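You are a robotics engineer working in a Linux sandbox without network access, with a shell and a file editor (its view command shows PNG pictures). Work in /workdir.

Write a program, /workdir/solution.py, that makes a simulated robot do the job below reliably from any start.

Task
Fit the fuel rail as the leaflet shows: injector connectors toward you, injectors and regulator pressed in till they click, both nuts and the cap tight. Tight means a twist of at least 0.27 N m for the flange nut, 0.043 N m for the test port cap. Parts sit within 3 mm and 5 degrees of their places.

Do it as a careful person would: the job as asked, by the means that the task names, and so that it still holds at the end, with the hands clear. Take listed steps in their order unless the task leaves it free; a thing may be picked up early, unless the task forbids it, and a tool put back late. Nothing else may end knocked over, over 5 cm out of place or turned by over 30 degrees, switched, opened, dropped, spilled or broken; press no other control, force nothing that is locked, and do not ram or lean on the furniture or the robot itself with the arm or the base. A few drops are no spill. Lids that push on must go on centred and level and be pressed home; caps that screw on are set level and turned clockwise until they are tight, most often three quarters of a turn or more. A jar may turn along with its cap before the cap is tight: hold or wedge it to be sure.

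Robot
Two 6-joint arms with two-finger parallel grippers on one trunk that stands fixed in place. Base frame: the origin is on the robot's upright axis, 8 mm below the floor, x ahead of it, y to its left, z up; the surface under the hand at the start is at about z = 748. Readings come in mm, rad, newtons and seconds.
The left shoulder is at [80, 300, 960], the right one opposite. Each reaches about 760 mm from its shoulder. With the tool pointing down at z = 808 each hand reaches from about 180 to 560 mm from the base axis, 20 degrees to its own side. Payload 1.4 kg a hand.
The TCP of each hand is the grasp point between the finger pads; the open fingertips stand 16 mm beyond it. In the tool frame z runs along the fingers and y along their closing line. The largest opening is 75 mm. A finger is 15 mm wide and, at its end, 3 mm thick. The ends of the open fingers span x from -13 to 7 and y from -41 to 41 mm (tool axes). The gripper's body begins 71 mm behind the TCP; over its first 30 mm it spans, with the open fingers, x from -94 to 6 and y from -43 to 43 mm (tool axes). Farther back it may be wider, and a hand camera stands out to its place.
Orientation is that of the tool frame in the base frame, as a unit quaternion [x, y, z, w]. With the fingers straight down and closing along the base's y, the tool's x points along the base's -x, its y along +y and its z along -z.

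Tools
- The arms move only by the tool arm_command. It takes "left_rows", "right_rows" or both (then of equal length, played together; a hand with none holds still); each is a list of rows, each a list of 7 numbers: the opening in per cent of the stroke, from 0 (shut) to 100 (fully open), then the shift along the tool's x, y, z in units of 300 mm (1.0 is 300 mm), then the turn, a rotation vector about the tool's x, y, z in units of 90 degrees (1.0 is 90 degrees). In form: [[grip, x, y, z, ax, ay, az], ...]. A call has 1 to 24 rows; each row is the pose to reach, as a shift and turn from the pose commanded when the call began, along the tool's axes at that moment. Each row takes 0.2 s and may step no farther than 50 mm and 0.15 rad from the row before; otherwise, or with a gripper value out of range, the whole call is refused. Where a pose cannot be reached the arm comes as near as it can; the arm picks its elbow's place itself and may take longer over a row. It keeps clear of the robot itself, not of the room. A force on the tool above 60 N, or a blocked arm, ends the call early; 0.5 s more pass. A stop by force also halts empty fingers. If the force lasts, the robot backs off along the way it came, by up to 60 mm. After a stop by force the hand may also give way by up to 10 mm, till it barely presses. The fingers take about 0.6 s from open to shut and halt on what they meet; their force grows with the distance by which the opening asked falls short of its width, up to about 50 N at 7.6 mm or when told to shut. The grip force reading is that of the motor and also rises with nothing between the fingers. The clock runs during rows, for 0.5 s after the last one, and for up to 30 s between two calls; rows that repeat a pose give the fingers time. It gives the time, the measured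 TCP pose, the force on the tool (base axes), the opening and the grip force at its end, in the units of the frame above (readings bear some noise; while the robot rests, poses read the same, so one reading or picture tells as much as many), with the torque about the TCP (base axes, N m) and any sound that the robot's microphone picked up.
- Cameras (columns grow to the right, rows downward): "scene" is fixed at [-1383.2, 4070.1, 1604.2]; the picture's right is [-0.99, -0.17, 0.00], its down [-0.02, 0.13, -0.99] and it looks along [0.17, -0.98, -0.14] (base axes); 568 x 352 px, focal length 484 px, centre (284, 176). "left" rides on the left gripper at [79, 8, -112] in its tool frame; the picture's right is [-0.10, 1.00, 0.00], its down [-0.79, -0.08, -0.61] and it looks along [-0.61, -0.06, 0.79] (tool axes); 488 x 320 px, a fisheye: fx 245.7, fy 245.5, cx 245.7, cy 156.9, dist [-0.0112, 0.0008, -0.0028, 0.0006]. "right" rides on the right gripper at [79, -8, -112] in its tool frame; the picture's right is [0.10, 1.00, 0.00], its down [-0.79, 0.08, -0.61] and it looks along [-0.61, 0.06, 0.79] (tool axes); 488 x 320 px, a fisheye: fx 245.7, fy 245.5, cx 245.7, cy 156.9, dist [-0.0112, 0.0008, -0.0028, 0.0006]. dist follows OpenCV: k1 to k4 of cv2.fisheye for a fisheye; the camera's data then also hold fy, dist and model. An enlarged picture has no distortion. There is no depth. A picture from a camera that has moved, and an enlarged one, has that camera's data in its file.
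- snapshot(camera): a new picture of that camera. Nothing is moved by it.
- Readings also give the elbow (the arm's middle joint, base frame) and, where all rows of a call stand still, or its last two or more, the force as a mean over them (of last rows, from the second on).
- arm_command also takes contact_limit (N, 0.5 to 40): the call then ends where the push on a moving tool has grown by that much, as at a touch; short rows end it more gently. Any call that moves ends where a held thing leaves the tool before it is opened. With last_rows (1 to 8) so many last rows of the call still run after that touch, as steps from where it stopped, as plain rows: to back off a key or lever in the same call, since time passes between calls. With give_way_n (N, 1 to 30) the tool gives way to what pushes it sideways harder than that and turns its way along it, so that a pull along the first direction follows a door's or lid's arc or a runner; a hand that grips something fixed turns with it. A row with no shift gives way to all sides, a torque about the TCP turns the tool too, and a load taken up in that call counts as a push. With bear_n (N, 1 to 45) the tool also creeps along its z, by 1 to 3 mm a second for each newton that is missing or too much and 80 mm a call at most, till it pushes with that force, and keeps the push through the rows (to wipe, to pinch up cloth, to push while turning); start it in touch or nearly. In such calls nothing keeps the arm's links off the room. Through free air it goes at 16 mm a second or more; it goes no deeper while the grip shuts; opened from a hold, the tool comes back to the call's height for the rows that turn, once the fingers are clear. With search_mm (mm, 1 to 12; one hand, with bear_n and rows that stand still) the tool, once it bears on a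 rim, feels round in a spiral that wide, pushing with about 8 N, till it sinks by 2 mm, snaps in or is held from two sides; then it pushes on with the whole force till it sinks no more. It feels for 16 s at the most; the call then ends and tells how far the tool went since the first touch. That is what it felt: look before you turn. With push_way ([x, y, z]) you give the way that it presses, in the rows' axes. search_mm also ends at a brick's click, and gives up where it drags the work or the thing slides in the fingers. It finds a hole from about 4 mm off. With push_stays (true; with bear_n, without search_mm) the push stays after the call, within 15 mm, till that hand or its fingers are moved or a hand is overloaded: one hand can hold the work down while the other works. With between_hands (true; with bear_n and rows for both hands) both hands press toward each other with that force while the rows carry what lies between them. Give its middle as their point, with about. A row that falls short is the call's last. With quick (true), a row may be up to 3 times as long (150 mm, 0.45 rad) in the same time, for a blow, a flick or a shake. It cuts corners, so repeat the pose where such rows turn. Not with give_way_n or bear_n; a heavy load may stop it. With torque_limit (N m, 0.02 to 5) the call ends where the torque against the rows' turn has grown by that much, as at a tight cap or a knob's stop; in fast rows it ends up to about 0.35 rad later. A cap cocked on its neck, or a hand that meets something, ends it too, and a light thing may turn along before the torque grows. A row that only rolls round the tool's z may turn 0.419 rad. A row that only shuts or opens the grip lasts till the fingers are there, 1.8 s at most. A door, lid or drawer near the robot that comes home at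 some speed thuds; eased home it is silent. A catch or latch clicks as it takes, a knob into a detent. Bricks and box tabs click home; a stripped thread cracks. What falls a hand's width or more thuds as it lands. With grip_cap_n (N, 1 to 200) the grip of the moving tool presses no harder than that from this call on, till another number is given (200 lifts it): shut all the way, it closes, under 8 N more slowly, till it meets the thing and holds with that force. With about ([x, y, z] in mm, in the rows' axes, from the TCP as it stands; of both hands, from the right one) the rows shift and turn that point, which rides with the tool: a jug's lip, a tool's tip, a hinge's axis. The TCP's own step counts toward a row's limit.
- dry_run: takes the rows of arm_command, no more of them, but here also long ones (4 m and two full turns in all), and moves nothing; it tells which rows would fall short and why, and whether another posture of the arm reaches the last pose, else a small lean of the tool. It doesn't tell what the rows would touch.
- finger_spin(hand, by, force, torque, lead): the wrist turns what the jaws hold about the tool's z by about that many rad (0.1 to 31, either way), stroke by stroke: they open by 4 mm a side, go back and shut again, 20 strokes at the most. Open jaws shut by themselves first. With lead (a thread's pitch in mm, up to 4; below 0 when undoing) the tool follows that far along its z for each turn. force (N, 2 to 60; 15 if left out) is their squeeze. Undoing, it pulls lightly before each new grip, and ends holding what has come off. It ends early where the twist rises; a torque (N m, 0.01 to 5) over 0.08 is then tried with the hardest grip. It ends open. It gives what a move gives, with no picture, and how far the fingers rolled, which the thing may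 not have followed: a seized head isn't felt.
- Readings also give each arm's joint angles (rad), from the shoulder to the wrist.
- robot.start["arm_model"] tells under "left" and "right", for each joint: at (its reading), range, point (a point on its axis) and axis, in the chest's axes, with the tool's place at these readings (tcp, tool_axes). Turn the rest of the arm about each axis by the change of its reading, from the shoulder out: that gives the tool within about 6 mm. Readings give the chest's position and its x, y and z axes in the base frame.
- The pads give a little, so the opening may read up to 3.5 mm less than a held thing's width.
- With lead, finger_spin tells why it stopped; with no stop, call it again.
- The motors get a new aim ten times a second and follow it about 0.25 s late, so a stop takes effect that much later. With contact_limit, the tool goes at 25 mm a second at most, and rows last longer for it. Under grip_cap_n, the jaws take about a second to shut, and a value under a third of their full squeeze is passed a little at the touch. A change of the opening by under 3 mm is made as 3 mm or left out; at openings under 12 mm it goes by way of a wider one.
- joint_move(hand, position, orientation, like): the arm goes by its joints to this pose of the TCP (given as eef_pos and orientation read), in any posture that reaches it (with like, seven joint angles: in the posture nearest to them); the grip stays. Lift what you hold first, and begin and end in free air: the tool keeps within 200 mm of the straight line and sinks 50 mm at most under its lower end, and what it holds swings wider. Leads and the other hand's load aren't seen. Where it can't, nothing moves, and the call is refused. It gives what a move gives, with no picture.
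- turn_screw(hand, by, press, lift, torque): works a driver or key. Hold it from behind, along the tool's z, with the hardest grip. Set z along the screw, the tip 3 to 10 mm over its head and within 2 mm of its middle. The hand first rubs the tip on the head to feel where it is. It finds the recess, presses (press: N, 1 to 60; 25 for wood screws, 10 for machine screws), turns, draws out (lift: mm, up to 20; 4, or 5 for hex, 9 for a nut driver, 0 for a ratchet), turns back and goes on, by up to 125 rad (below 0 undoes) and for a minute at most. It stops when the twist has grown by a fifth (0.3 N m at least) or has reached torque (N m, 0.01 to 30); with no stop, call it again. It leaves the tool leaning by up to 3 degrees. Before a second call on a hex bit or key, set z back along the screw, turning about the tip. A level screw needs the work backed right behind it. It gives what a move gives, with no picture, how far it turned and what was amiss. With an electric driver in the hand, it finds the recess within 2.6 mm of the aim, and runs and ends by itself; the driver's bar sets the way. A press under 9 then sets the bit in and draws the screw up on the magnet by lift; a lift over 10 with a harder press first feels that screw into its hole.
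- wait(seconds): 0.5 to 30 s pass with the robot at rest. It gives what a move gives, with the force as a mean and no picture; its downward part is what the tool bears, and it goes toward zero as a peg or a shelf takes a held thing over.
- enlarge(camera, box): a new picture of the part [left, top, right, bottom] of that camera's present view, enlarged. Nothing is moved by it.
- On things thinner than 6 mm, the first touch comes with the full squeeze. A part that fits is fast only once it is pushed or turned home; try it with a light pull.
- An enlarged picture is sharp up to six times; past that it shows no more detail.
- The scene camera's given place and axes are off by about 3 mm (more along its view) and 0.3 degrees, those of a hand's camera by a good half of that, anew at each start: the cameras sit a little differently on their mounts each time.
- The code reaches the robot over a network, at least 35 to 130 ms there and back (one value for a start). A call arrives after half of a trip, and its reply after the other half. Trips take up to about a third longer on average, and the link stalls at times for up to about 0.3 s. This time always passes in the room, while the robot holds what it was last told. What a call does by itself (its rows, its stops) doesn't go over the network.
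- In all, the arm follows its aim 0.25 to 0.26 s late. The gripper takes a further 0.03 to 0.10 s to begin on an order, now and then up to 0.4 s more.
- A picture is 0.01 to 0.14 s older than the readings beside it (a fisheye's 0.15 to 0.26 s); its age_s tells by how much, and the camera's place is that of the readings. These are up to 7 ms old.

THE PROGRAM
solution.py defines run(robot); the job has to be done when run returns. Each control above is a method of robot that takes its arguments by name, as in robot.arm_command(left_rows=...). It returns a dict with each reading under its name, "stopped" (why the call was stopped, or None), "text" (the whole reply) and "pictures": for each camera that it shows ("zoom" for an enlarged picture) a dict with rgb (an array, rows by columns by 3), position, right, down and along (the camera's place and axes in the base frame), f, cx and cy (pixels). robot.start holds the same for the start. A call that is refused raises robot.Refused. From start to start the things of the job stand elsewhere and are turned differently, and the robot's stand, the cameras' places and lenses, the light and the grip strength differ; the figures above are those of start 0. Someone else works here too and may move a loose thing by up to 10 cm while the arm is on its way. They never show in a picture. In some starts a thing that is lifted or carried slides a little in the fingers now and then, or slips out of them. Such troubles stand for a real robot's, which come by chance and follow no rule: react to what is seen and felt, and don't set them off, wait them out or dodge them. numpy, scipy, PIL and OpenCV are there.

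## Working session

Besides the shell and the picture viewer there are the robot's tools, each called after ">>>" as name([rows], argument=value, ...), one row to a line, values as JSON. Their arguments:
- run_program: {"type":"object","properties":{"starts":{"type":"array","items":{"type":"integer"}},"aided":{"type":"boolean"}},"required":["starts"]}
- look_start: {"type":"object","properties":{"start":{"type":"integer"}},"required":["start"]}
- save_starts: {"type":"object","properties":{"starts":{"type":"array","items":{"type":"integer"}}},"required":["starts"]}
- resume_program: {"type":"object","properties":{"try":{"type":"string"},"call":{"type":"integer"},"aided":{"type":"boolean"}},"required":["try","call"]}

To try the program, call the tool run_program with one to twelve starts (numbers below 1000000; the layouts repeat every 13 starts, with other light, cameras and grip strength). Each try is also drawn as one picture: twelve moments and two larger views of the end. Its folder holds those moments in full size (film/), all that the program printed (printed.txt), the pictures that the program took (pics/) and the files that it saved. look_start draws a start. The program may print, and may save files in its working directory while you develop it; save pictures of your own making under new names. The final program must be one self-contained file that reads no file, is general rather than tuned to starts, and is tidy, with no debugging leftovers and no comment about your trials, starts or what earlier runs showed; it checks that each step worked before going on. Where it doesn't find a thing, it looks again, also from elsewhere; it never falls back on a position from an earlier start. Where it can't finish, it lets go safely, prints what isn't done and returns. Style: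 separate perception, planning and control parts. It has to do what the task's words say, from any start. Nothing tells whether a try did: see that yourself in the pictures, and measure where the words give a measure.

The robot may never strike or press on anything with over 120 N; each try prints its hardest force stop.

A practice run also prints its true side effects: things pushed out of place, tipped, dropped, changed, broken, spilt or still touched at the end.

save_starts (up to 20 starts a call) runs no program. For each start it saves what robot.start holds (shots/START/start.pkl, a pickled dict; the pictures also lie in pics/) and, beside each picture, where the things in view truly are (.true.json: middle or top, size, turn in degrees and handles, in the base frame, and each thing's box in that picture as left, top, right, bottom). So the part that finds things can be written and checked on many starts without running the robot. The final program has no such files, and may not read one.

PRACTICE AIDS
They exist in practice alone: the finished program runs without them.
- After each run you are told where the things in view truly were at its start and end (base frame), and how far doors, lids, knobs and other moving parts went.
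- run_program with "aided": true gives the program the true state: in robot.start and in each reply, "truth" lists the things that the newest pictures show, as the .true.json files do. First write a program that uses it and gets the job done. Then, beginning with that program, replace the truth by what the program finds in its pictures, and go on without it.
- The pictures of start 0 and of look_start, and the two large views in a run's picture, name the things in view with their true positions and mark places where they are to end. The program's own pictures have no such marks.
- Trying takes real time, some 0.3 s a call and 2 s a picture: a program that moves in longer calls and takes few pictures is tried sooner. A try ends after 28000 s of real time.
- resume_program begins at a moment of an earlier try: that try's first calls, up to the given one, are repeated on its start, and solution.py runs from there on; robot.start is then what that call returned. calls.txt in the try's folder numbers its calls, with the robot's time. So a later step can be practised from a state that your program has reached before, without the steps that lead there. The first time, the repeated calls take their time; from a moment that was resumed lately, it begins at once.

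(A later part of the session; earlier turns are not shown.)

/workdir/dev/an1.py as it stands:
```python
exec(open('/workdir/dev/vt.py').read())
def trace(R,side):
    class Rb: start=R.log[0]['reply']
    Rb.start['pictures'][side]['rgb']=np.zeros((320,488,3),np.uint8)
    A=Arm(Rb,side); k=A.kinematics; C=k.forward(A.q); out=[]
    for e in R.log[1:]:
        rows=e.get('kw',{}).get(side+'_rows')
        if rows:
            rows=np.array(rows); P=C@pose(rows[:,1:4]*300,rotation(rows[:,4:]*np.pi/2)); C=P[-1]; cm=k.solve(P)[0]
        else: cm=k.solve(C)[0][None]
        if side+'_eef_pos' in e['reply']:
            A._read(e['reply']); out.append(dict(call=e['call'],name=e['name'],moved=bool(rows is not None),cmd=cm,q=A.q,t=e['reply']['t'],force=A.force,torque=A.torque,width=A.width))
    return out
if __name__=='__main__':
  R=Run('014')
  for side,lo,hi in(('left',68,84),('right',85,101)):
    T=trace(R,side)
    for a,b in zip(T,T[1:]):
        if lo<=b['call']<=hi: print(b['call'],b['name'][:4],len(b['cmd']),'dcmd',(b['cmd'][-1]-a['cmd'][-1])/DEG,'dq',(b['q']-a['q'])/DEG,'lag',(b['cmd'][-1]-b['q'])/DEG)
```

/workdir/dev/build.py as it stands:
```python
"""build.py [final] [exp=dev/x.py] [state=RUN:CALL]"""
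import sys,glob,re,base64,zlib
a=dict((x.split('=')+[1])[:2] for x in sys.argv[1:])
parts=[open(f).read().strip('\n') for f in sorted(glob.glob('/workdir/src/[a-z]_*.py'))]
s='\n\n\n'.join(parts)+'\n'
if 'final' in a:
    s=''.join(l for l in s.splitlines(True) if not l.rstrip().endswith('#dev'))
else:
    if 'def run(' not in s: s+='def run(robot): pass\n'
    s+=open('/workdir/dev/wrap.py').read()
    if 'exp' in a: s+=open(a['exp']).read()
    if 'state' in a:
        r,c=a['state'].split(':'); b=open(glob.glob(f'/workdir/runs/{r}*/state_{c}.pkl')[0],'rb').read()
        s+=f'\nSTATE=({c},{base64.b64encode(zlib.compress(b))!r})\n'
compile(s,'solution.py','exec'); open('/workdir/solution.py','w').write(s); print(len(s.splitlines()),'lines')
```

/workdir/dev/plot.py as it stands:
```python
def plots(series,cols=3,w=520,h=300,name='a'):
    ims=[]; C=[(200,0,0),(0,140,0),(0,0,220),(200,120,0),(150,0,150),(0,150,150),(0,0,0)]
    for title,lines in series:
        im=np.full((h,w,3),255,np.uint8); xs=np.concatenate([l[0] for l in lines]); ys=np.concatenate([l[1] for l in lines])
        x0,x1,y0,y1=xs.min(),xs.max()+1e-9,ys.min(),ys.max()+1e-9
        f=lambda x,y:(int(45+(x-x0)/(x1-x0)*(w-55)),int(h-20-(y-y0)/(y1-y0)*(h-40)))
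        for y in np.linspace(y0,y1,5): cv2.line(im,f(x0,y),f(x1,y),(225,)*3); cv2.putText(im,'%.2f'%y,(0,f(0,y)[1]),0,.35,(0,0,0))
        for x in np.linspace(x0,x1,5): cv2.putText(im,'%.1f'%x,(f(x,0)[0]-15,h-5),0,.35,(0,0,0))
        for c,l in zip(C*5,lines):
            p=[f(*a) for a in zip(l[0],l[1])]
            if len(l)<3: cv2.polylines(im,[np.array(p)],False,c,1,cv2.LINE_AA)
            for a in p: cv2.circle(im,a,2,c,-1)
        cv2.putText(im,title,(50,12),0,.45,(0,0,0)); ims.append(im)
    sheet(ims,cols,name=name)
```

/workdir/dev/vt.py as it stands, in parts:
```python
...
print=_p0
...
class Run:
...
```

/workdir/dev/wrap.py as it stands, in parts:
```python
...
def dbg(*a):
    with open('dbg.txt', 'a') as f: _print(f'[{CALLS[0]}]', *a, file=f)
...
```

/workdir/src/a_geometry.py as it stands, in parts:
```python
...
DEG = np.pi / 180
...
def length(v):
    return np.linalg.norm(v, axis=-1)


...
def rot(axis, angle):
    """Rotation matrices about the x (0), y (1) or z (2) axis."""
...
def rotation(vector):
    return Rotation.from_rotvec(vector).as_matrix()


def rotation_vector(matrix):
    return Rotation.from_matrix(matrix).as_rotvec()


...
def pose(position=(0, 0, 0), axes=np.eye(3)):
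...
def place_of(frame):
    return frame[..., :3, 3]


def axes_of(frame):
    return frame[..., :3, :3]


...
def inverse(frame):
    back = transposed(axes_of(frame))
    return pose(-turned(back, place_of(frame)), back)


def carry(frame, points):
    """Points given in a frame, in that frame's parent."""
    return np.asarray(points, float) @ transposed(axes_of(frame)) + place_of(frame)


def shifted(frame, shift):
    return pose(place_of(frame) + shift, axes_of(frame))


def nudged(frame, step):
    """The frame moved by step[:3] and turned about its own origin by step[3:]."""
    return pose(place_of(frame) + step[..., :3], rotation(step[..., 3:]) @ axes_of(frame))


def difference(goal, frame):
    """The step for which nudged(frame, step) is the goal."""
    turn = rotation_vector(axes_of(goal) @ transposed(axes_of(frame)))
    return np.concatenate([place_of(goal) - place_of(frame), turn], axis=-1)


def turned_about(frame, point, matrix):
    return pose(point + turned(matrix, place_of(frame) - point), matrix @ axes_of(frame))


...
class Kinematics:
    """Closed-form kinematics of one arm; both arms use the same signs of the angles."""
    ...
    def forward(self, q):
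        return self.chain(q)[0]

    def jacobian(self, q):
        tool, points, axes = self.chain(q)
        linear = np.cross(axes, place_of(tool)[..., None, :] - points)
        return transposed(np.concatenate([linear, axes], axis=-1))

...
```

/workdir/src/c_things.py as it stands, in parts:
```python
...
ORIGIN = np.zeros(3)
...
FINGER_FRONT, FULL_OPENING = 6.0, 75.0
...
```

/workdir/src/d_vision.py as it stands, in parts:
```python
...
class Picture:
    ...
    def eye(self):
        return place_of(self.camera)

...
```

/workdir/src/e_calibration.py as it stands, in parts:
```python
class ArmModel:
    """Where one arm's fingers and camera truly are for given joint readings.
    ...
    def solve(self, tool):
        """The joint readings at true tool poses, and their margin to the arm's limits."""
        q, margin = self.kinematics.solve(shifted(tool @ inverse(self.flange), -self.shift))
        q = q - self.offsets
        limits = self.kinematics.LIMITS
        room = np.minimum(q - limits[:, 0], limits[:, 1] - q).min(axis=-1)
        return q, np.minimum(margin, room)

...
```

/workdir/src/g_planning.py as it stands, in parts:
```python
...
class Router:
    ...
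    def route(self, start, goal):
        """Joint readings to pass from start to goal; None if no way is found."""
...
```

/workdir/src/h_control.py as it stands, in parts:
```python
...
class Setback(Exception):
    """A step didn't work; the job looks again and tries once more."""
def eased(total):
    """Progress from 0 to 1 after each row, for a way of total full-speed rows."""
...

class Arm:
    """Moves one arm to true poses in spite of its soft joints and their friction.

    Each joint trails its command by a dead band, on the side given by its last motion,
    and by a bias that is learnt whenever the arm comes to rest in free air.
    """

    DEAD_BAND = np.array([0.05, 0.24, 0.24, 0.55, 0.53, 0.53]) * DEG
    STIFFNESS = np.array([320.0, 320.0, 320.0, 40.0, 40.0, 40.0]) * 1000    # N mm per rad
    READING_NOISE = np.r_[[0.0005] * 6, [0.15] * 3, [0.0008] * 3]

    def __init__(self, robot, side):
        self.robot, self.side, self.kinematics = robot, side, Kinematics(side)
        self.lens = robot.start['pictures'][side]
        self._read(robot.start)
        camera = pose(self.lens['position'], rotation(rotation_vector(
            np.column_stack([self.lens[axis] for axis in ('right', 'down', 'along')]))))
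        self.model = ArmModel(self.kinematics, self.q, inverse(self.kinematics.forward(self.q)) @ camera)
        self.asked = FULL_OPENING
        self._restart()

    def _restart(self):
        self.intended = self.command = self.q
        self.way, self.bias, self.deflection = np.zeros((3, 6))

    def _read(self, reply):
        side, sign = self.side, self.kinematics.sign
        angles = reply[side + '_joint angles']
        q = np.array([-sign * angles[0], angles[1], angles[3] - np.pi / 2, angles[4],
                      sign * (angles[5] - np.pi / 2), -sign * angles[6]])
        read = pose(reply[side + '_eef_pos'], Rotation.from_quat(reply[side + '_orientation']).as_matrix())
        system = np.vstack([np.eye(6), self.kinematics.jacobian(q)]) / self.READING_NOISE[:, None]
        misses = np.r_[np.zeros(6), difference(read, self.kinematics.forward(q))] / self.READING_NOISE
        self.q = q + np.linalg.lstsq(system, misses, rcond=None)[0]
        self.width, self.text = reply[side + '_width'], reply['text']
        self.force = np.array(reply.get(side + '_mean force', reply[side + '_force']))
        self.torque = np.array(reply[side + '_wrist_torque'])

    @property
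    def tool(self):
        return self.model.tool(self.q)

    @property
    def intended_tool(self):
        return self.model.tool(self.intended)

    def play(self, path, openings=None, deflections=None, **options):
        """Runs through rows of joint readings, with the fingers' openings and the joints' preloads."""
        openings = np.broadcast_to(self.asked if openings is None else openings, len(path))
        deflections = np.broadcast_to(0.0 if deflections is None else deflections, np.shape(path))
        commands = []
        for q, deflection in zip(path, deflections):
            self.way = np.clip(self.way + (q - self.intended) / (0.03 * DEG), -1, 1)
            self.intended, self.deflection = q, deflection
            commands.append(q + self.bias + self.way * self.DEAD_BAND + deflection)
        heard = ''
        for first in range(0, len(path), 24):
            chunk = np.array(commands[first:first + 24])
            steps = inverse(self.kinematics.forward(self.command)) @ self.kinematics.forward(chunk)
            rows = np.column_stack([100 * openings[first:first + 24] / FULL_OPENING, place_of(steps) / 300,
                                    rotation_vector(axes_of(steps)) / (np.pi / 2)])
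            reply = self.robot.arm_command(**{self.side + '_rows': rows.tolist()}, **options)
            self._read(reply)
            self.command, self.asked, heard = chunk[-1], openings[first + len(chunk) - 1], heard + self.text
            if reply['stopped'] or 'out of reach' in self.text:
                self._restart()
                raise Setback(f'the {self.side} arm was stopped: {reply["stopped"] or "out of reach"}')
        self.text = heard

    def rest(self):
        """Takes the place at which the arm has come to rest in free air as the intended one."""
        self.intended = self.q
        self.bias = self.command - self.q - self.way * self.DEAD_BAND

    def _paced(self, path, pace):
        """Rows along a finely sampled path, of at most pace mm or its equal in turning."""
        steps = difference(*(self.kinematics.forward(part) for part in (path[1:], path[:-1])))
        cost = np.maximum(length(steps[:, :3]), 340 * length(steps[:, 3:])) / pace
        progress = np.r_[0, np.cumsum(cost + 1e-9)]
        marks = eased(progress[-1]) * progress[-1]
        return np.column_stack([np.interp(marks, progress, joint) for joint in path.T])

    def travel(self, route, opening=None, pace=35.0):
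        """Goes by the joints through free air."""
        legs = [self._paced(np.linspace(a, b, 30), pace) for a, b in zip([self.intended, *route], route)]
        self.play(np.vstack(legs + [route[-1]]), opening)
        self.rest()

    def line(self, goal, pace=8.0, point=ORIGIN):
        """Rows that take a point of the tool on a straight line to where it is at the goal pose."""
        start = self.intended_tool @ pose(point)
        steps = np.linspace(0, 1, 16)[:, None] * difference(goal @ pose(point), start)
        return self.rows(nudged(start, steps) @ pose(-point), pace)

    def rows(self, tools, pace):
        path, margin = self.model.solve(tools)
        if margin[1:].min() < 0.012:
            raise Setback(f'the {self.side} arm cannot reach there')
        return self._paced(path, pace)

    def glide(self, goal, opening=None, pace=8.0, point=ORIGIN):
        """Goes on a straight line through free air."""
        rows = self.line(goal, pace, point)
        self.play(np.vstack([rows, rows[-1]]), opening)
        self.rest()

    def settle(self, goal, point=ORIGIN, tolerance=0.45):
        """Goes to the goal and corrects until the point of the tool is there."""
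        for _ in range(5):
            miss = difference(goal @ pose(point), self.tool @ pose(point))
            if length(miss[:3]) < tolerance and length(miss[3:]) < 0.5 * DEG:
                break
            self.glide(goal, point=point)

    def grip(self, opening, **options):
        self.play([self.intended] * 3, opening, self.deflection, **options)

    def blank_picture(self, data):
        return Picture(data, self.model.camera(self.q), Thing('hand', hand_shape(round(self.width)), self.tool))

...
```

View /workdir/pics/a.png

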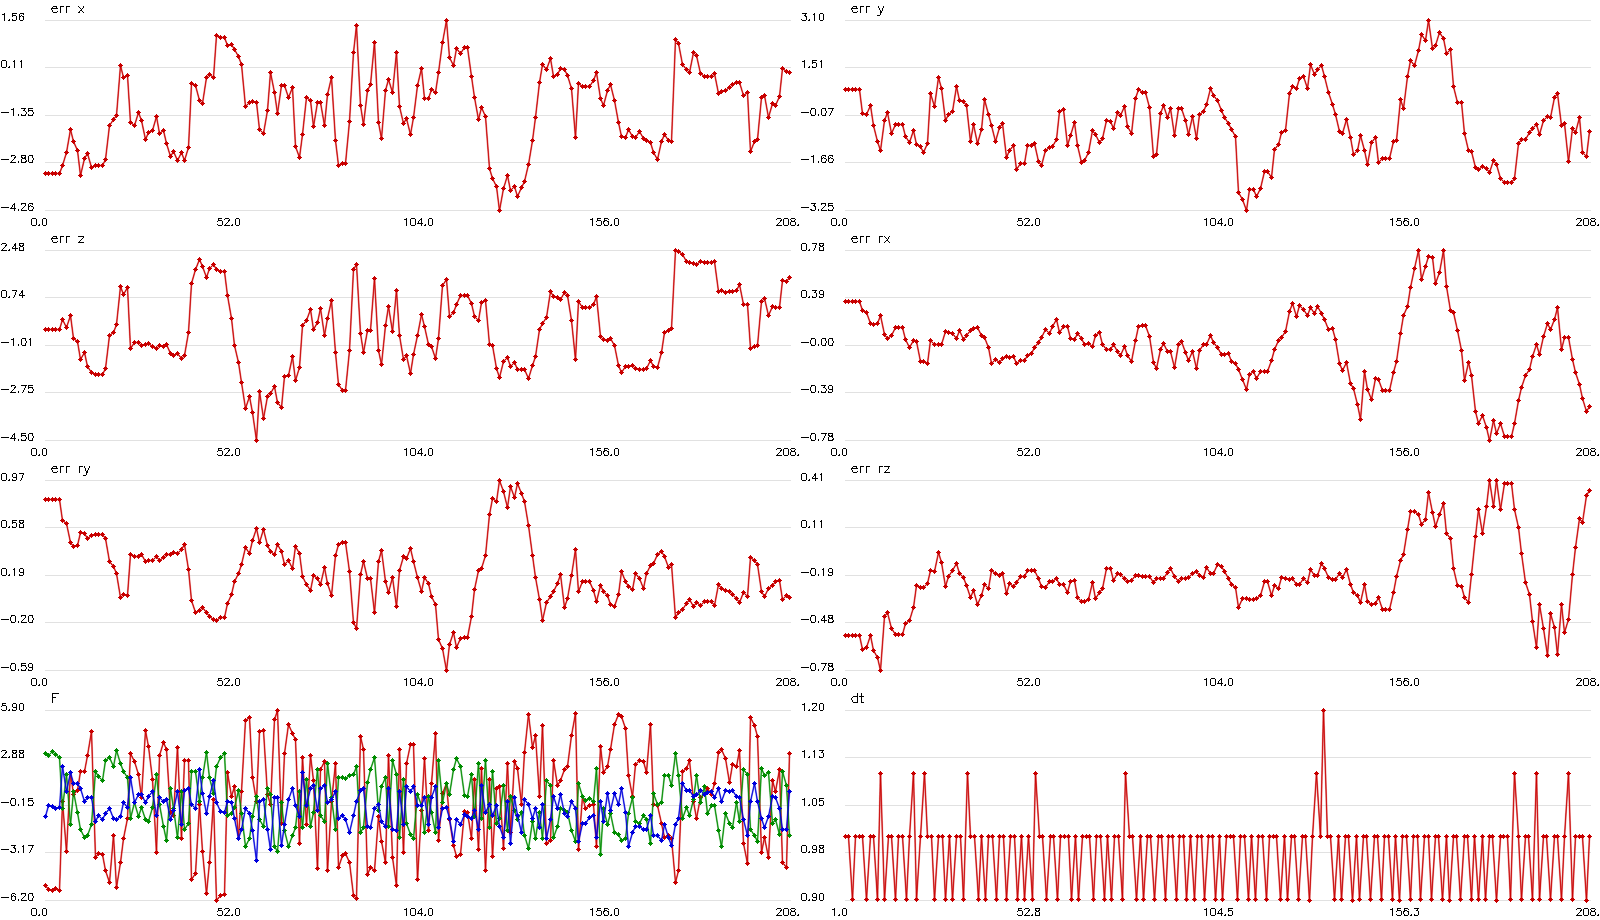

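```bash
cd /workdir && python3 - <<'E'
__name__='x'
exec(open('/workdir/dev/an1.py').read()); exec(open('/workdir/dev/plot.py').read())
R=Run('015');T=trace(R,'left'); C=np.array([t['cmd'][-1] for t in T]); Q=np.array([t['q'] for t in T]); n=np.arange(len(T)); k=Kinematics('left')
tau=np.array([k.jacobian(t['q']).T@np.r_[t['force']/1000,t['torque']] for t in T])
lag=(C-Q)/DEG
plots([(f'joint {j} tau(red) lag(green)',[(n,-tau[:,j]/[5.6,5.6,5.6,.7,.7,.7][j]),(n,lag[:,j])]) for j in range(6)],2,800,300)
print(np.corrcoef(np.diff(tau,axis=0).T)); print(np.diff(tau,axis=0).std(0))
E
```

```text
[[ 1.    0.37  0.4   0.4   0.97  0.24]
 [ 0.37  1.    0.96  0.93  0.3  -0.58]
 [ 0.4   0.96  1.    1.    0.36 -0.59]
 [ 0.4   0.93  1.    1.    0.37 -0.58]
 [ 0.97  0.3   0.36  0.37  1.    0.27]
 [ 0.24 -0.58 -0.59 -0.58  0.27  1.  ]]
[0.37 0.84 1.5  0.98 0.12 0.05]
```

View /workdir/pics/a.png

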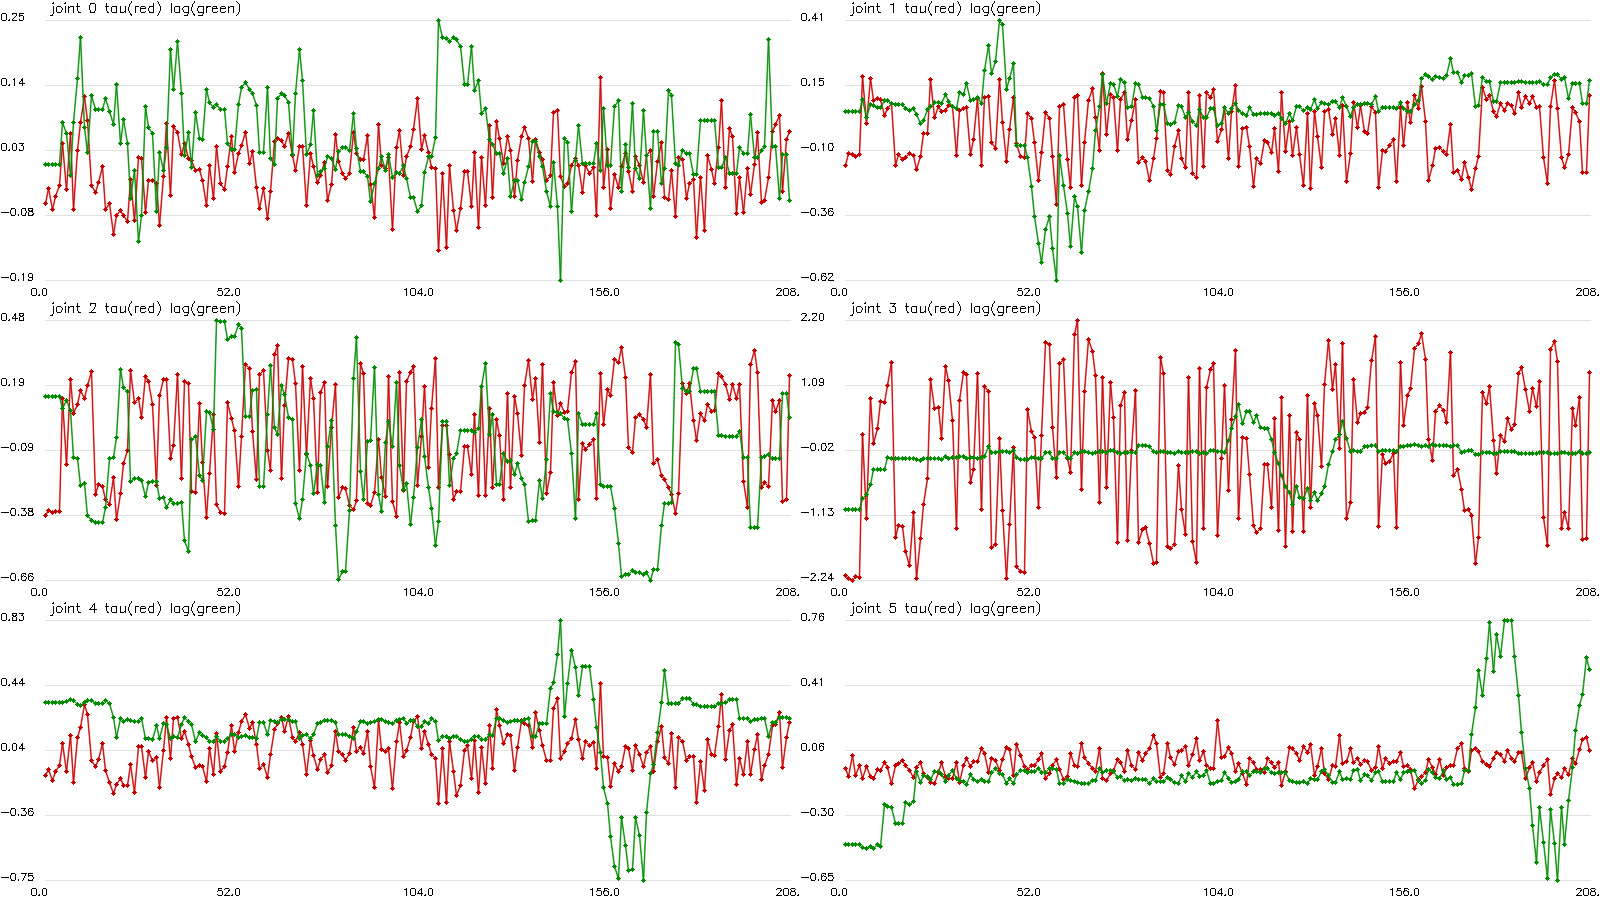

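```bash
cd /workdir && cat > dev/x2.py <<'E'

def experiment(robot, job):
    A = Arm(robot, 'left'); A.DEAD_BAND = np.zeros(6); A.rest = lambda: None
    q0 = np.array([-.45, .6, -.1, .5, .1, .2])
    A.travel([q0])
    def test(name, f, n=16, **kw):
        P = []
        for k in range(n):
            r = robot.arm_command(left_rows=f(1 if k % 2 else -1), **kw); A._read(r); P.append(np.r_[r['left_eef_pos'], A.force, A.q / DEG])
        P = np.array(P)[2:]; dbg(name, 'sd', np.sqrt((P[::2].var(0) + P[1::2].var(0)) / 2), 'step', (P[1::2] - P[::2]).mean(0)[:3])
    row = lambda x=0, y=0, z=0, a=0, b=0, c=0: [100, x / 300, y / 300, z / 300, a / 90, b / 90, c / 90]
    test('zero', lambda s: [row()] * 2)
    for d in (.001, .03, .3, 1, 3, 10): test(f'z {d}', lambda s: [row(z=s * d)] * 2)
    for d in (.001, .03, .3, 3): test(f'ry {d}', lambda s: [row(b=s * d)] * 2)
    test('z 1 single', lambda s: [row(z=s)])
    test('z 1 hold8', lambda s: [row(z=s)] * 8)
    test('z 1 ramp8', lambda s: [row(z=s * k / 8) for k in range(1, 9)])
    test('z 10 ramp20', lambda s: [row(z=s * k / 2) for k in range(1, 21)])
    test('z 10 ease', lambda s: [row(z=s * 10 * (1 - .6 ** k)) for k in range(1, 16)])
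    test('z 1 contact', lambda s: [row(z=s)] * 2, contact_limit=30)
E
python3 dev/build.py exp=dev/x2.py
```

```text
1586 lines
```

>>> run_program(starts=[2])

```text
start 2: the program ran to its end; ended at 403 s after 273 calls; force stops 0; side effects: none; picture: runs/016_start2/film.png
truly, at the start (base frame, mm): injector seal middle [534.0, 359.0, 763.0], turned -77.0 degrees; injector seal middle [589.0, 372.0, 763.0], turned -77.0 degrees; injector seal middle [643.0, 384.0, 763.0], turned -77.0 degrees; injector seal middle [698.0, 396.0, 763.0], turned -77.0 degrees; fuel rail middle [373.0, 100.0, 755.0], turned -91.0 degrees; rail spacer middle [360.0, -251.0, 764.0], turned -93.0 degrees; rail spacer middle [416.0, -254.0, 764.0], turned -93.0 degrees; green injector middle [461.0, 378.0, 743.0], turned 166.0 degrees; green injector middle [578.0, 91.0, 775.0], turned 177.0 degrees; flange nut middle [357.0, -311.0, 756.0], turned -93.0 degrees; flange nut middle [413.0, -314.0, 756.0], turned -93.0 degrees; pressure regulator middle [495.0, -159.0, 758.0], turned 164.0 degrees; test port cap middle [473.0, -317.0, 760.0], turned -93.0 degrees; rail parts block middle [442.0, -286.0, 747.0], turned -93.0 degrees; nut driver middle [417.0, -436.0, 802.0], turned -93.0 degrees
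truly, at the end (base frame, mm): injector seal middle [534.0, 359.0, 763.0], turned -77.0 degrees; injector seal middle [589.0, 372.0, 763.0], turned -77.0 degrees; injector seal middle [643.0, 384.0, 763.0], turned -77.0 degrees; injector seal middle [698.0, 396.0, 763.0], turned -77.0 degrees; fuel rail middle [373.0, 100.0, 755.0], turned -91.0 degrees; rail spacer middle [360.0, -251.0, 764.0], turned -93.0 degrees; rail spacer middle [416.0, -254.0, 764.0], turned -93.0 degrees; green injector middle [461.0, 378.0, 743.0], turned 166.0 degrees; green injector middle [578.0, 91.0, 775.0], turned 177.0 degrees; flange nut middle [357.0, -311.0, 756.0], turned -93.0 degrees; flange nut middle [413.0, -314.0, 756.0], turned -93.0 degrees; pressure regulator middle [495.0, -159.0, 758.0], turned 164.0 degrees; test port cap middle [473.0, -317.0, 760.0], turned -93.0 degrees; injector block middle [623.0, 346.0, 746.0], turned -77.0 degrees; leaflet middle [818.0, -115.0, 876.0], turned -99.0 degrees; rail parts block middle [442.0, -286.0, 747.0], turned -93.0 degrees
```

```bash
cd /workdir && cat runs/016*/dbg.txt
```

```text
[17] zero sd [0.   0.   0.   0.15 0.19 0.15 0.   0.   0.   0.   0.   0.  ] step [0. 0. 0.]
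[33] z 0.001 sd [0.   0.   0.   0.18 0.13 0.14 0.   0.   0.   0.   0.   0.  ] step [0. 0. 0.]
[49] z 0.03 sd [0.   0.   0.   0.1  0.15 0.11 0.   0.   0.   0.   0.   0.  ] step [0. 0. 0.]
[65] z 0.3 sd [0.22 0.16 0.41 1.32 0.79 0.5  0.02 0.01 0.07 0.05 0.   0.  ] step [-0.09 -0.06 -0.16]
[81] z 1 sd [0.15 0.23 0.2  1.18 0.73 0.43 0.03 0.01 0.03 0.   0.01 0.03] step [ 0.03 -0.21 -0.17]
[97] z 3 sd [0.29 0.58 0.4  2.24 1.09 0.64 0.06 0.03 0.07 0.01 0.02 0.01] step [ 0.29  0.2  -0.53]
[113] z 10 sd [0.67 0.8  0.65 0.58 0.59 0.53 0.1  0.09 0.14 0.01 0.04 0.06] step [ 0.67  0.67 -6.81]
[129] ry 0.001 sd [0.   0.   0.   0.14 0.13 0.13 0.   0.   0.   0.   0.   0.  ] step [0. 0. 0.]
[145] ry 0.03 sd [0.66 0.4  0.13 0.87 0.58 0.42 0.06 0.1  0.16 0.02 0.01 0.01] step [0.26 0.11 0.03]
[161] ry 0.3 sd [0.19 0.08 0.14 2.64 1.42 0.59 0.01 0.03 0.04 0.01 0.01 0.01] step [-0.07  0.03 -0.1 ]
[177] ry 3 sd [0.38 0.27 0.27 0.5  0.67 0.35 0.02 0.1  0.18 0.16 0.03 0.01] step [ 4.39 -3.59  5.49]
[193] z 1 single sd [0.25 0.25 0.24 1.17 0.84 0.94 0.02 0.02 0.05 0.03 0.01 0.01] step [ 0.03  0.11 -0.09]
[209] z 1 hold8 sd [0.33 0.15 0.4  2.4  1.2  0.65 0.03 0.03 0.08 0.01 0.03 0.01] step [ 0.1   0.11 -0.14]
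[225] z 1 ramp8 sd [0.37 0.24 0.42 1.84 1.13 0.88 0.05 0.03 0.07 0.01 0.05 0.01] step [ 0.13  0.   -0.06]
[241] z 10 ramp20 sd [0.26 0.28 0.44 0.67 0.71 0.57 0.03 0.06 0.08 0.03 0.01 0.02] step [ 1.46  0.14 -6.31]
[257] z 10 ease sd [0.35 0.3  0.32 0.99 0.49 0.44 0.02 0.07 0.08 0.01 0.01 0.02] step [ 1.71  0.54 -6.13]
[273] z 1 contact sd [0.11 0.12 0.25 1.69 1.11 0.45 0.02 0.05 0.04 0.01 0.   0.01] step [ 0.1   0.04 -0.26]
[273] wall 182 cpu 1 calls wall 182
```

```bash
cd /workdir && python3 - <<'E'
s=open('src/h_control.py').read()
a=s.index('class Arm:'); b=s.index('    def blank_picture')
s=s[:a]+'''class Arm:
    """Moves one arm to true poses in spite of its soft joints and their friction.

    Each joint trails its command by a dead band, on the side given by its last motion;
    the command leads by as much.  What is left over near the work is taken up by a trim.
    """

    DEAD_BAND = np.array([0.05, 0.24, 0.24, 0.55, 0.53, 0.53]) * DEG
    REVERSAL = 0.25 * DEG
    STIFFNESS = np.array([320.0, 320.0, 320.0, 40.0, 40.0, 40.0]) * 1000    # N mm per rad
    READING_NOISE = np.r_[[0.0005] * 6, [0.15] * 3, [0.0008] * 3]

    def __init__(self, robot, side):
        self.robot, self.side, self.kinematics = robot, side, Kinematics(side)
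        self.lens = robot.start['pictures'][side]
        self._read(robot.start)
        camera = pose(self.lens['position'], rotation(rotation_vector(
            np.column_stack([self.lens[axis] for axis in ('right', 'down', 'along')]))))
        self.model = ArmModel(self.kinematics, self.q, inverse(self.kinematics.forward(self.q)) @ camera)
        self.asked = FULL_OPENING
        self._restart()

    def _restart(self):
        self.intended, self.command = self.q, self.kinematics.forward(self.q)
        self.way, self.preload, self.trim = np.zeros(6), np.zeros(6), np.zeros(3)

    def _read(self, reply):
        side, sign = self.side, self.kinematics.sign
        angles = reply[side + '_joint angles']
        q = np.array([-sign * angles[0], angles[1], angles[3] - np.pi / 2, angles[4],
                      sign * (angles[5] - np.pi / 2), -sign * angles[6]])
        read = pose(reply[side + '_eef_pos'], Rotation.from_quat(reply[side + '_orientation']).as_matrix())
        system = np.vstack([np.eye(6), self.kinematics.jacobian(q)]) / self.READING_NOISE[:, None]
        misses = np.r_[np.zeros(6), difference(read, self.kinematics.forward(q))] / self.READING_NOISE
        self.q = q + np.linalg.lstsq(system, misses, rcond=None)[0]
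        self.width, self.text = reply[side + '_width'], reply['text']
        self.force = np.array(reply.get(side + '_mean force', reply[side + '_force']))
        self.torque = np.array(reply[side + '_wrist_torque'])

    @property
    def tool(self):
        return self.model.tool(self.q)

    @property
    def intended_tool(self):
        return self.model.tool(self.intended)

    def shortfall(self, point=ORIGIN):
        """From where a point of the tool is to where it was meant to be."""
        return carry(self.intended_tool, point) - carry(self.tool, point)

    def play(self, path, openings=None, preloads=0.0, **options):
        """Runs through rows of joint readings, with the fingers' openings and the joints' preloads."""
        openings = np.broadcast_to(self.asked if openings is None else openings, len(path))
        commands = []
        for q, self.preload in zip(path, np.broadcast_to(preloads, np.shape(path))):
            self.way, self.intended = np.clip(self.way + (q - self.intended) / self.REVERSAL, -1, 1), q
            commands.append(shifted(self.kinematics.forward(q + self.way * self.DEAD_BAND + self.preload), self.trim))
        heard = ''
        for first in range(0, len(path), 24):
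            chunk = np.array(commands[first:first + 24])
            steps = inverse(self.command) @ chunk
            rows = np.column_stack([100 * openings[first:first + 24] / FULL_OPENING, place_of(steps) / 300,
                                    rotation_vector(axes_of(steps)) / (np.pi / 2)])
            reply = self.robot.arm_command(**{self.side + '_rows': rows.tolist()}, **options)
            self._read(reply)
            self.command, self.asked, heard = chunk[-1], openings[first + len(chunk) - 1], heard + self.text
            if reply['stopped'] or 'out of reach' in self.text:
                self._restart()
                raise Setback(f'the {self.side} arm was stopped: {reply["stopped"] or "out of reach"}')
        self.text = heard

    def _paced(self, path, pace):
        """Rows along a finely sampled path, of at most pace mm or its equal in turning."""
        steps = difference(*(self.kinematics.forward(part) for part in (path[1:], path[:-1])))
        cost = np.maximum(length(steps[:, :3]), 340 * length(steps[:, 3:])) / pace
        progress = np.r_[0, np.cumsum(cost + 1e-9)]
        marks = eased(progress[-1]) * progress[-1]
        return np.column_stack([np.interp(marks, progress, joint) for joint in path.T])

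    def travel(self, route, opening=None, pace=33.0):
        """Goes by the joints through free air, and learns where the robot takes its command to be."""
        legs = [self._paced(np.linspace(a, b, 30), pace) for a, b in zip([self.intended, *route], route)]
        self.trim = np.zeros(3)
        self.play(np.vstack(legs + [route[-1]]), opening)
        self.intended = (self.intended + self.q) / 2
        self.command = self.kinematics.forward(self.intended + self.way * self.DEAD_BAND)

    def rows(self, tools, pace):
        path, margin = self.model.solve(tools)
        if margin[1:].min() < 0.012:
            raise Setback(f'the {self.side} arm cannot reach there')
        return self._paced(path, pace)

    def line(self, goal, pace=8.0, point=ORIGIN):
        """Rows that take a point of the tool on a straight line to where it is at the goal pose."""
        start = self.intended_tool @ pose(point)
        steps = np.linspace(0, 1, 16)[:, None] * difference(goal @ pose(point), start)
        return self.rows(nudged(start, steps) @ pose(-point), pace)

    def glide(self, goal, opening=None, pace=8.0, point=ORIGIN, trimming=0.0):
        """Goes on a straight line, making up for the given share of the present shortfall."""
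        rows = self.line(goal, pace, point)
        self.trim = self.trim + trimming * np.clip(self.shortfall(point), -4, 4)
        self.play(np.vstack([rows, rows[-1]]), opening)

    def grip(self, opening, **options):
        self.play([self.intended] * 3, opening, self.preload, **options)

'''+s[b:]
open('src/h_control.py','w').write(s)
E
cat > dev/x2.py <<'E'

def experiment(robot, job):
    A = Arm(robot, 'left'); rng = np.random.default_rng(1); D0 = A.DEAD_BAND.copy()
    poses = []
    while len(poses) < 7:
        T = pose(rng.uniform([380, -100, 900], [620, 300, 930]), rot(2, rng.uniform(-1.3, .5)) @ rot(1, -rng.uniform(.2, .8)) @ np.diag([-1., 1, -1]) @ rot(2, rng.uniform(-.5, .5)))
        if A.model.solve(np.array([T, shifted(T, 45 * Z)]))[1].min() > .1: poses.append(T)
    for name, ds, rev, g in (('none', 0, .25, .8), ('ff', 1, .25, .7), ('ff fast', 1, .1, .7), ('ff slow', 1, .6, .7), ('ff g.4', 1, .25, .4)):
        A.DEAD_BAND, A.REVERSAL = D0 * ds, rev * DEG; E = []
        for T in poses:
            A.travel([A.model.solve(shifted(T, 40 * Z))[0]]); e = [np.r_[A.shortfall(), 0]]
            for k, h in enumerate((28, 19, 12, 7, 3, 0, -8)):
                A.glide(shifted(T, h * Z), trimming=g if k else 0); e.append(np.r_[A.shortfall(), length(difference(A.tool, A.intended_tool)[3:]) / DEG])
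            E.append(e)
        E = np.array(E); dbg(name, 'xy', np.sqrt((E[..., :2] ** 2).sum(-1).mean(0)), 'z', np.sqrt((E[..., 2] ** 2).mean(0)), 'rot', E[:, -1, 3].mean())
        E = []
        for T in poses[:4]:
            turn = lambda a: turned_about(T, place_of(T), rot(2, a * DEG))
            if A.model.solve(np.array([turn(-20), turn(20)]))[1].min() < .05: continue
            A.travel([A.model.solve(turn(-20))[0]]); A.glide(turn(20), pace=25); A.glide(turn(20), trimming=0); e = []
            for k, a in enumerate((17, 10, -20, -17, -10, 20)):
                A.glide(turn(a), pace=25); e.append(A.shortfall())
            E.append(e)
        dbg('   stroke', len(E), np.sqrt((np.array(E) ** 2).sum(-1).mean(0)))
E
python3 dev/build.py exp=dev/x2.py
```

```text
1582 lines
```

>>> run_program(starts=[2])

```text
start 2: the program ran to its end; ended at 31 s after 17 calls; force stops 0; side effects: none; picture: runs/017_start2/film.png
truly, at the start (base frame, mm): injector seal middle [534.0, 359.0, 763.0], turned -77.0 degrees; injector seal middle [589.0, 372.0, 763.0], turned -77.0 degrees; injector seal middle [643.0, 384.0, 763.0], turned -77.0 degrees; injector seal middle [698.0, 396.0, 763.0], turned -77.0 degrees; fuel rail middle [373.0, 100.0, 755.0], turned -91.0 degrees; rail spacer middle [360.0, -251.0, 764.0], turned -93.0 degrees; rail spacer middle [416.0, -254.0, 764.0], turned -93.0 degrees; green injector middle [461.0, 378.0, 743.0], turned 166.0 degrees; green injector middle [578.0, 91.0, 775.0], turned 177.0 degrees; flange nut middle [357.0, -311.0, 756.0], turned -93.0 degrees; flange nut middle [413.0, -314.0, 756.0], turned -93.0 degrees; pressure regulator middle [495.0, -159.0, 758.0], turned 164.0 degrees; test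 port cap middle [473.0, -317.0, 760.0], turned -93.0 degrees; rail parts block middle [442.0, -286.0, 747.0], turned -93.0 degrees; nut driver middle [417.0, -436.0, 802.0], turned -93.0 degrees
truly, at the end (base frame, mm): injector seal middle [534.0, 359.0, 763.0], turned -77.0 degrees; injector seal middle [589.0, 372.0, 763.0], turned -77.0 degrees; injector seal middle [643.0, 384.0, 763.0], turned -77.0 degrees; injector seal middle [698.0, 396.0, 763.0], turned -77.0 degrees; fuel rail middle [373.0, 100.0, 755.0], turned -91.0 degrees; rail spacer middle [360.0, -251.0, 764.0], turned -93.0 degrees; rail spacer middle [416.0, -254.0, 764.0], turned -93.0 degrees; green injector middle [461.0, 378.0, 743.0], turned 166.0 degrees; flange nut middle [357.0, -311.0, 756.0], turned -93.0 degrees; flange nut middle [413.0, -314.0, 756.0], turned -93.0 degrees; pressure regulator middle [495.0, -159.0, 758.0], turned 164.0 degrees; test port cap middle [473.0, -317.0, 760.0], turned -93.0 degrees; rail parts block middle [442.0, -286.0, 747.0], turned -93.0 degrees; leaflet middle [818.0, -115.0, 876.0], turned -99.0 degrees; injector block middle [623.0, 346.0, 746.0], turned -77.0 degrees; nut driver middle [417.0, -436.0, 802.0], turned -93.0 degrees
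Traceback (most recent call last):
  File "solution.py", line 1552, in run
    if 'experiment' in globals(): experiment(rec, loads(zlib.decompress(base64.b64decode(STATE[1])), rec) if STATE else None)
                                  ~~~~~~~~~~^^^^^^^^^^^^^^^^^^^^^^^^^^^^^^^^^^^^^^^^^^^^^^^^^^^^^^^^^^^^^^^^^^^^^^^^^^^^^^^^^
  File "solution.py", line 1569, in experiment
    A.travel([A.model.solve(shifted(T, 40 * Z))[0]]); e = [np.r_[A.shortfall(), 0]]
    ~~~~~~~~^^^^^^^^^^^^^^^^^^^^^^^^^^^^^^^^^^^^^^^^
  File "solution.py", line 1372, in travel
    self.play(np.vstack(legs + [route[-1]]), opening)
    ~~~~~~~~~^^^^^^^^^^^^^^^^^^^^^^^^^^^^^^^^^^^^^^^^
  File "solution.py", line 1357, in play
    raise Setback(f'the {self.side} arm was stopped: {reply["stopped"] or "out of reach"}')
<run_path>.Setback: the left arm was stopped: out of reach
```

```bash
cd /workdir && cat runs/017*/dbg.txt
```

```text
[17] TEXT None ['left hand out of reach, approached as far as the arm can: row 10 (row 10: the arm would meet the other arm; short by 8.0 mm and 0.035 rad)', 'the left forearm leant on something, up to 5 N']
[17] Traceback (most recent call last):
  File "solution.py", line 1552, in run
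    if 'experiment' in globals(): experiment(rec, loads(zlib.decompress(base64.b64decode(STATE[1])), rec) if STATE else None)
                                  ~~~~~~~~~~^^^^^^^^^^^^^^^^^^^^^^^^^^^^^^^^^^^^^^^^^^^^^^^^^^^^^^^^^^^^^^^^^^^^^^^^^^^^^^^^^
  File "solution.py", line 1569, in experiment
    A.travel([A.model.solve(shifted(T, 40 * Z))[0]]); e = [np.r_[A.shortfall(), 0]]
    ~~~~~~~~^^^^^^^^^^^^^^^^^^^^^^^^^^^^^^^^^^^^^^^^
  File "solution.py", line 1372, in travel
    self.play(np.vstack(legs + [route[-1]]), opening)
    ~~~~~~~~~^^^^^^^^^^^^^^^^^^^^^^^^^^^^^^^^^^^^^^^^
  File "solution.py", line 1357, in play
    raise Setback(f'the {self.side} arm was stopped: {reply["stopped"] or "out of reach"}')
<run_path>.Setback: the left arm was stopped: out of reach

[17] wall 15 cpu 0 calls wall 15
```

```bash
cd /workdir && sed -i "s/^    poses = \[\]/    B = Arm(robot, 'right'); B.travel([Station.parking(B)]); poses = []/" dev/x2.py && python3 dev/build.py exp=dev/x2.py
```

```text
1582 lines
```

>>> run_program(starts=[2])

```text
start 2: the program ran to its end; ended at 915 s after 461 calls; force stops 0; side effects: none; picture: runs/018_start2/film.png
truly, at the start (base frame, mm): injector seal middle [534.0, 359.0, 763.0], turned -77.0 degrees; injector seal middle [589.0, 372.0, 763.0], turned -77.0 degrees; injector seal middle [643.0, 384.0, 763.0], turned -77.0 degrees; injector seal middle [698.0, 396.0, 763.0], turned -77.0 degrees; fuel rail middle [373.0, 100.0, 755.0], turned -91.0 degrees; rail spacer middle [360.0, -251.0, 764.0], turned -93.0 degrees; rail spacer middle [416.0, -254.0, 764.0], turned -93.0 degrees; green injector middle [461.0, 378.0, 743.0], turned 166.0 degrees; green injector middle [578.0, 91.0, 775.0], turned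 177.0 degrees; flange nut middle [357.0, -311.0, 756.0], turned -93.0 degrees; flange nut middle [413.0, -314.0, 756.0], turned -93.0 degrees; pressure regulator middle [495.0, -159.0, 758.0], turned 164.0 degrees; test port cap middle [473.0, -317.0, 760.0], turned -93.0 degrees; rail parts block middle [442.0, -286.0, 747.0], turned -93.0 degrees; nut driver middle [417.0, -436.0, 802.0], turned -93.0 degrees
truly, at the end (base frame, mm): injector seal middle [534.0, 359.0, 763.0], turned -77.0 degrees; injector seal middle [589.0, 372.0, 763.0], turned -77.0 degrees; injector seal middle [643.0, 384.0, 763.0], turned -77.0 degrees; injector seal middle [698.0, 396.0, 763.0], turned -77.0 degrees; fuel rail middle [373.0, 100.0, 755.0], turned -91.0 degrees; rail spacer middle [360.0, -251.0, 764.0], turned -93.0 degrees; rail spacer middle [416.0, -254.0, 764.0], turned -93.0 degrees; green injector middle [461.0, 378.0, 743.0], turned 166.0 degrees; green injector middle [578.0, 91.0, 775.0], turned 177.0 degrees; green injector middle [576.0, 193.0, 746.0], turned 133.0 degrees; green injector middle [638.0, -39.0, 746.0], turned 3.0 degrees; flange nut middle [357.0, -311.0, 756.0], turned -93.0 degrees; flange nut middle [413.0, -314.0, 756.0], turned -93.0 degrees; pressure regulator middle [495.0, -159.0, 758.0], turned 164.0 degrees; test port cap middle [473.0, -317.0, 760.0], turned -93.0 degrees; nut driver middle [417.0, -436.0, 802.0], turned -93.0 degrees
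```

```bash
cd /workdir && cat runs/018*/dbg.txt
```

```text
[57] none xy [1.74 2.19 0.79 0.74 0.43 0.73 0.69 0.54] z [0.42 1.45 1.74 1.74 0.76 1.32 1.29 0.68] rot 0.549410590055
[93]    stroke 4 [1.12 2.34 1.9  2.15 3.21 3.76]
[149] ff xy [0.75 1.12 0.82 0.5  0.65 0.73 0.56 0.67] z [0.42 1.93 1.15 0.75 0.77 1.1  0.76 0.75] rot 0.3127885143604616
[185]    stroke 4 [1.7  1.53 1.63 1.3  1.38 1.38]
[241] ff fast xy [0.84 0.75 0.74 0.75 0.71 0.65 0.5  0.49] z [0.44 1.07 1.06 0.82 0.36 0.69 0.46 0.95] rot 0.2805732090781835
[277]    stroke 4 [2.14 1.92 1.5  1.33 1.77 1.55]
[333] ff slow xy [0.65 1.08 0.7  0.63 0.52 0.72 0.55 0.46] z [0.52 2.63 0.98 1.11 0.88 0.75 0.2  1.1 ] rot 0.3149196314431488
[369]    stroke 4 [2.51 2.53 1.49 1.87 1.75 1.46]
[425] ff g.4 xy [0.64 1.37 0.84 0.58 0.69 0.48 0.52 0.65] z [0.33 1.84 0.39 1.06 0.56 0.46 0.45 0.62] rot 0.3478901883908771
[461]    stroke 4 [2.14 1.63 1.19 1.98 1.88 1.43]
[461] wall 412 cpu 2 calls wall 411
```

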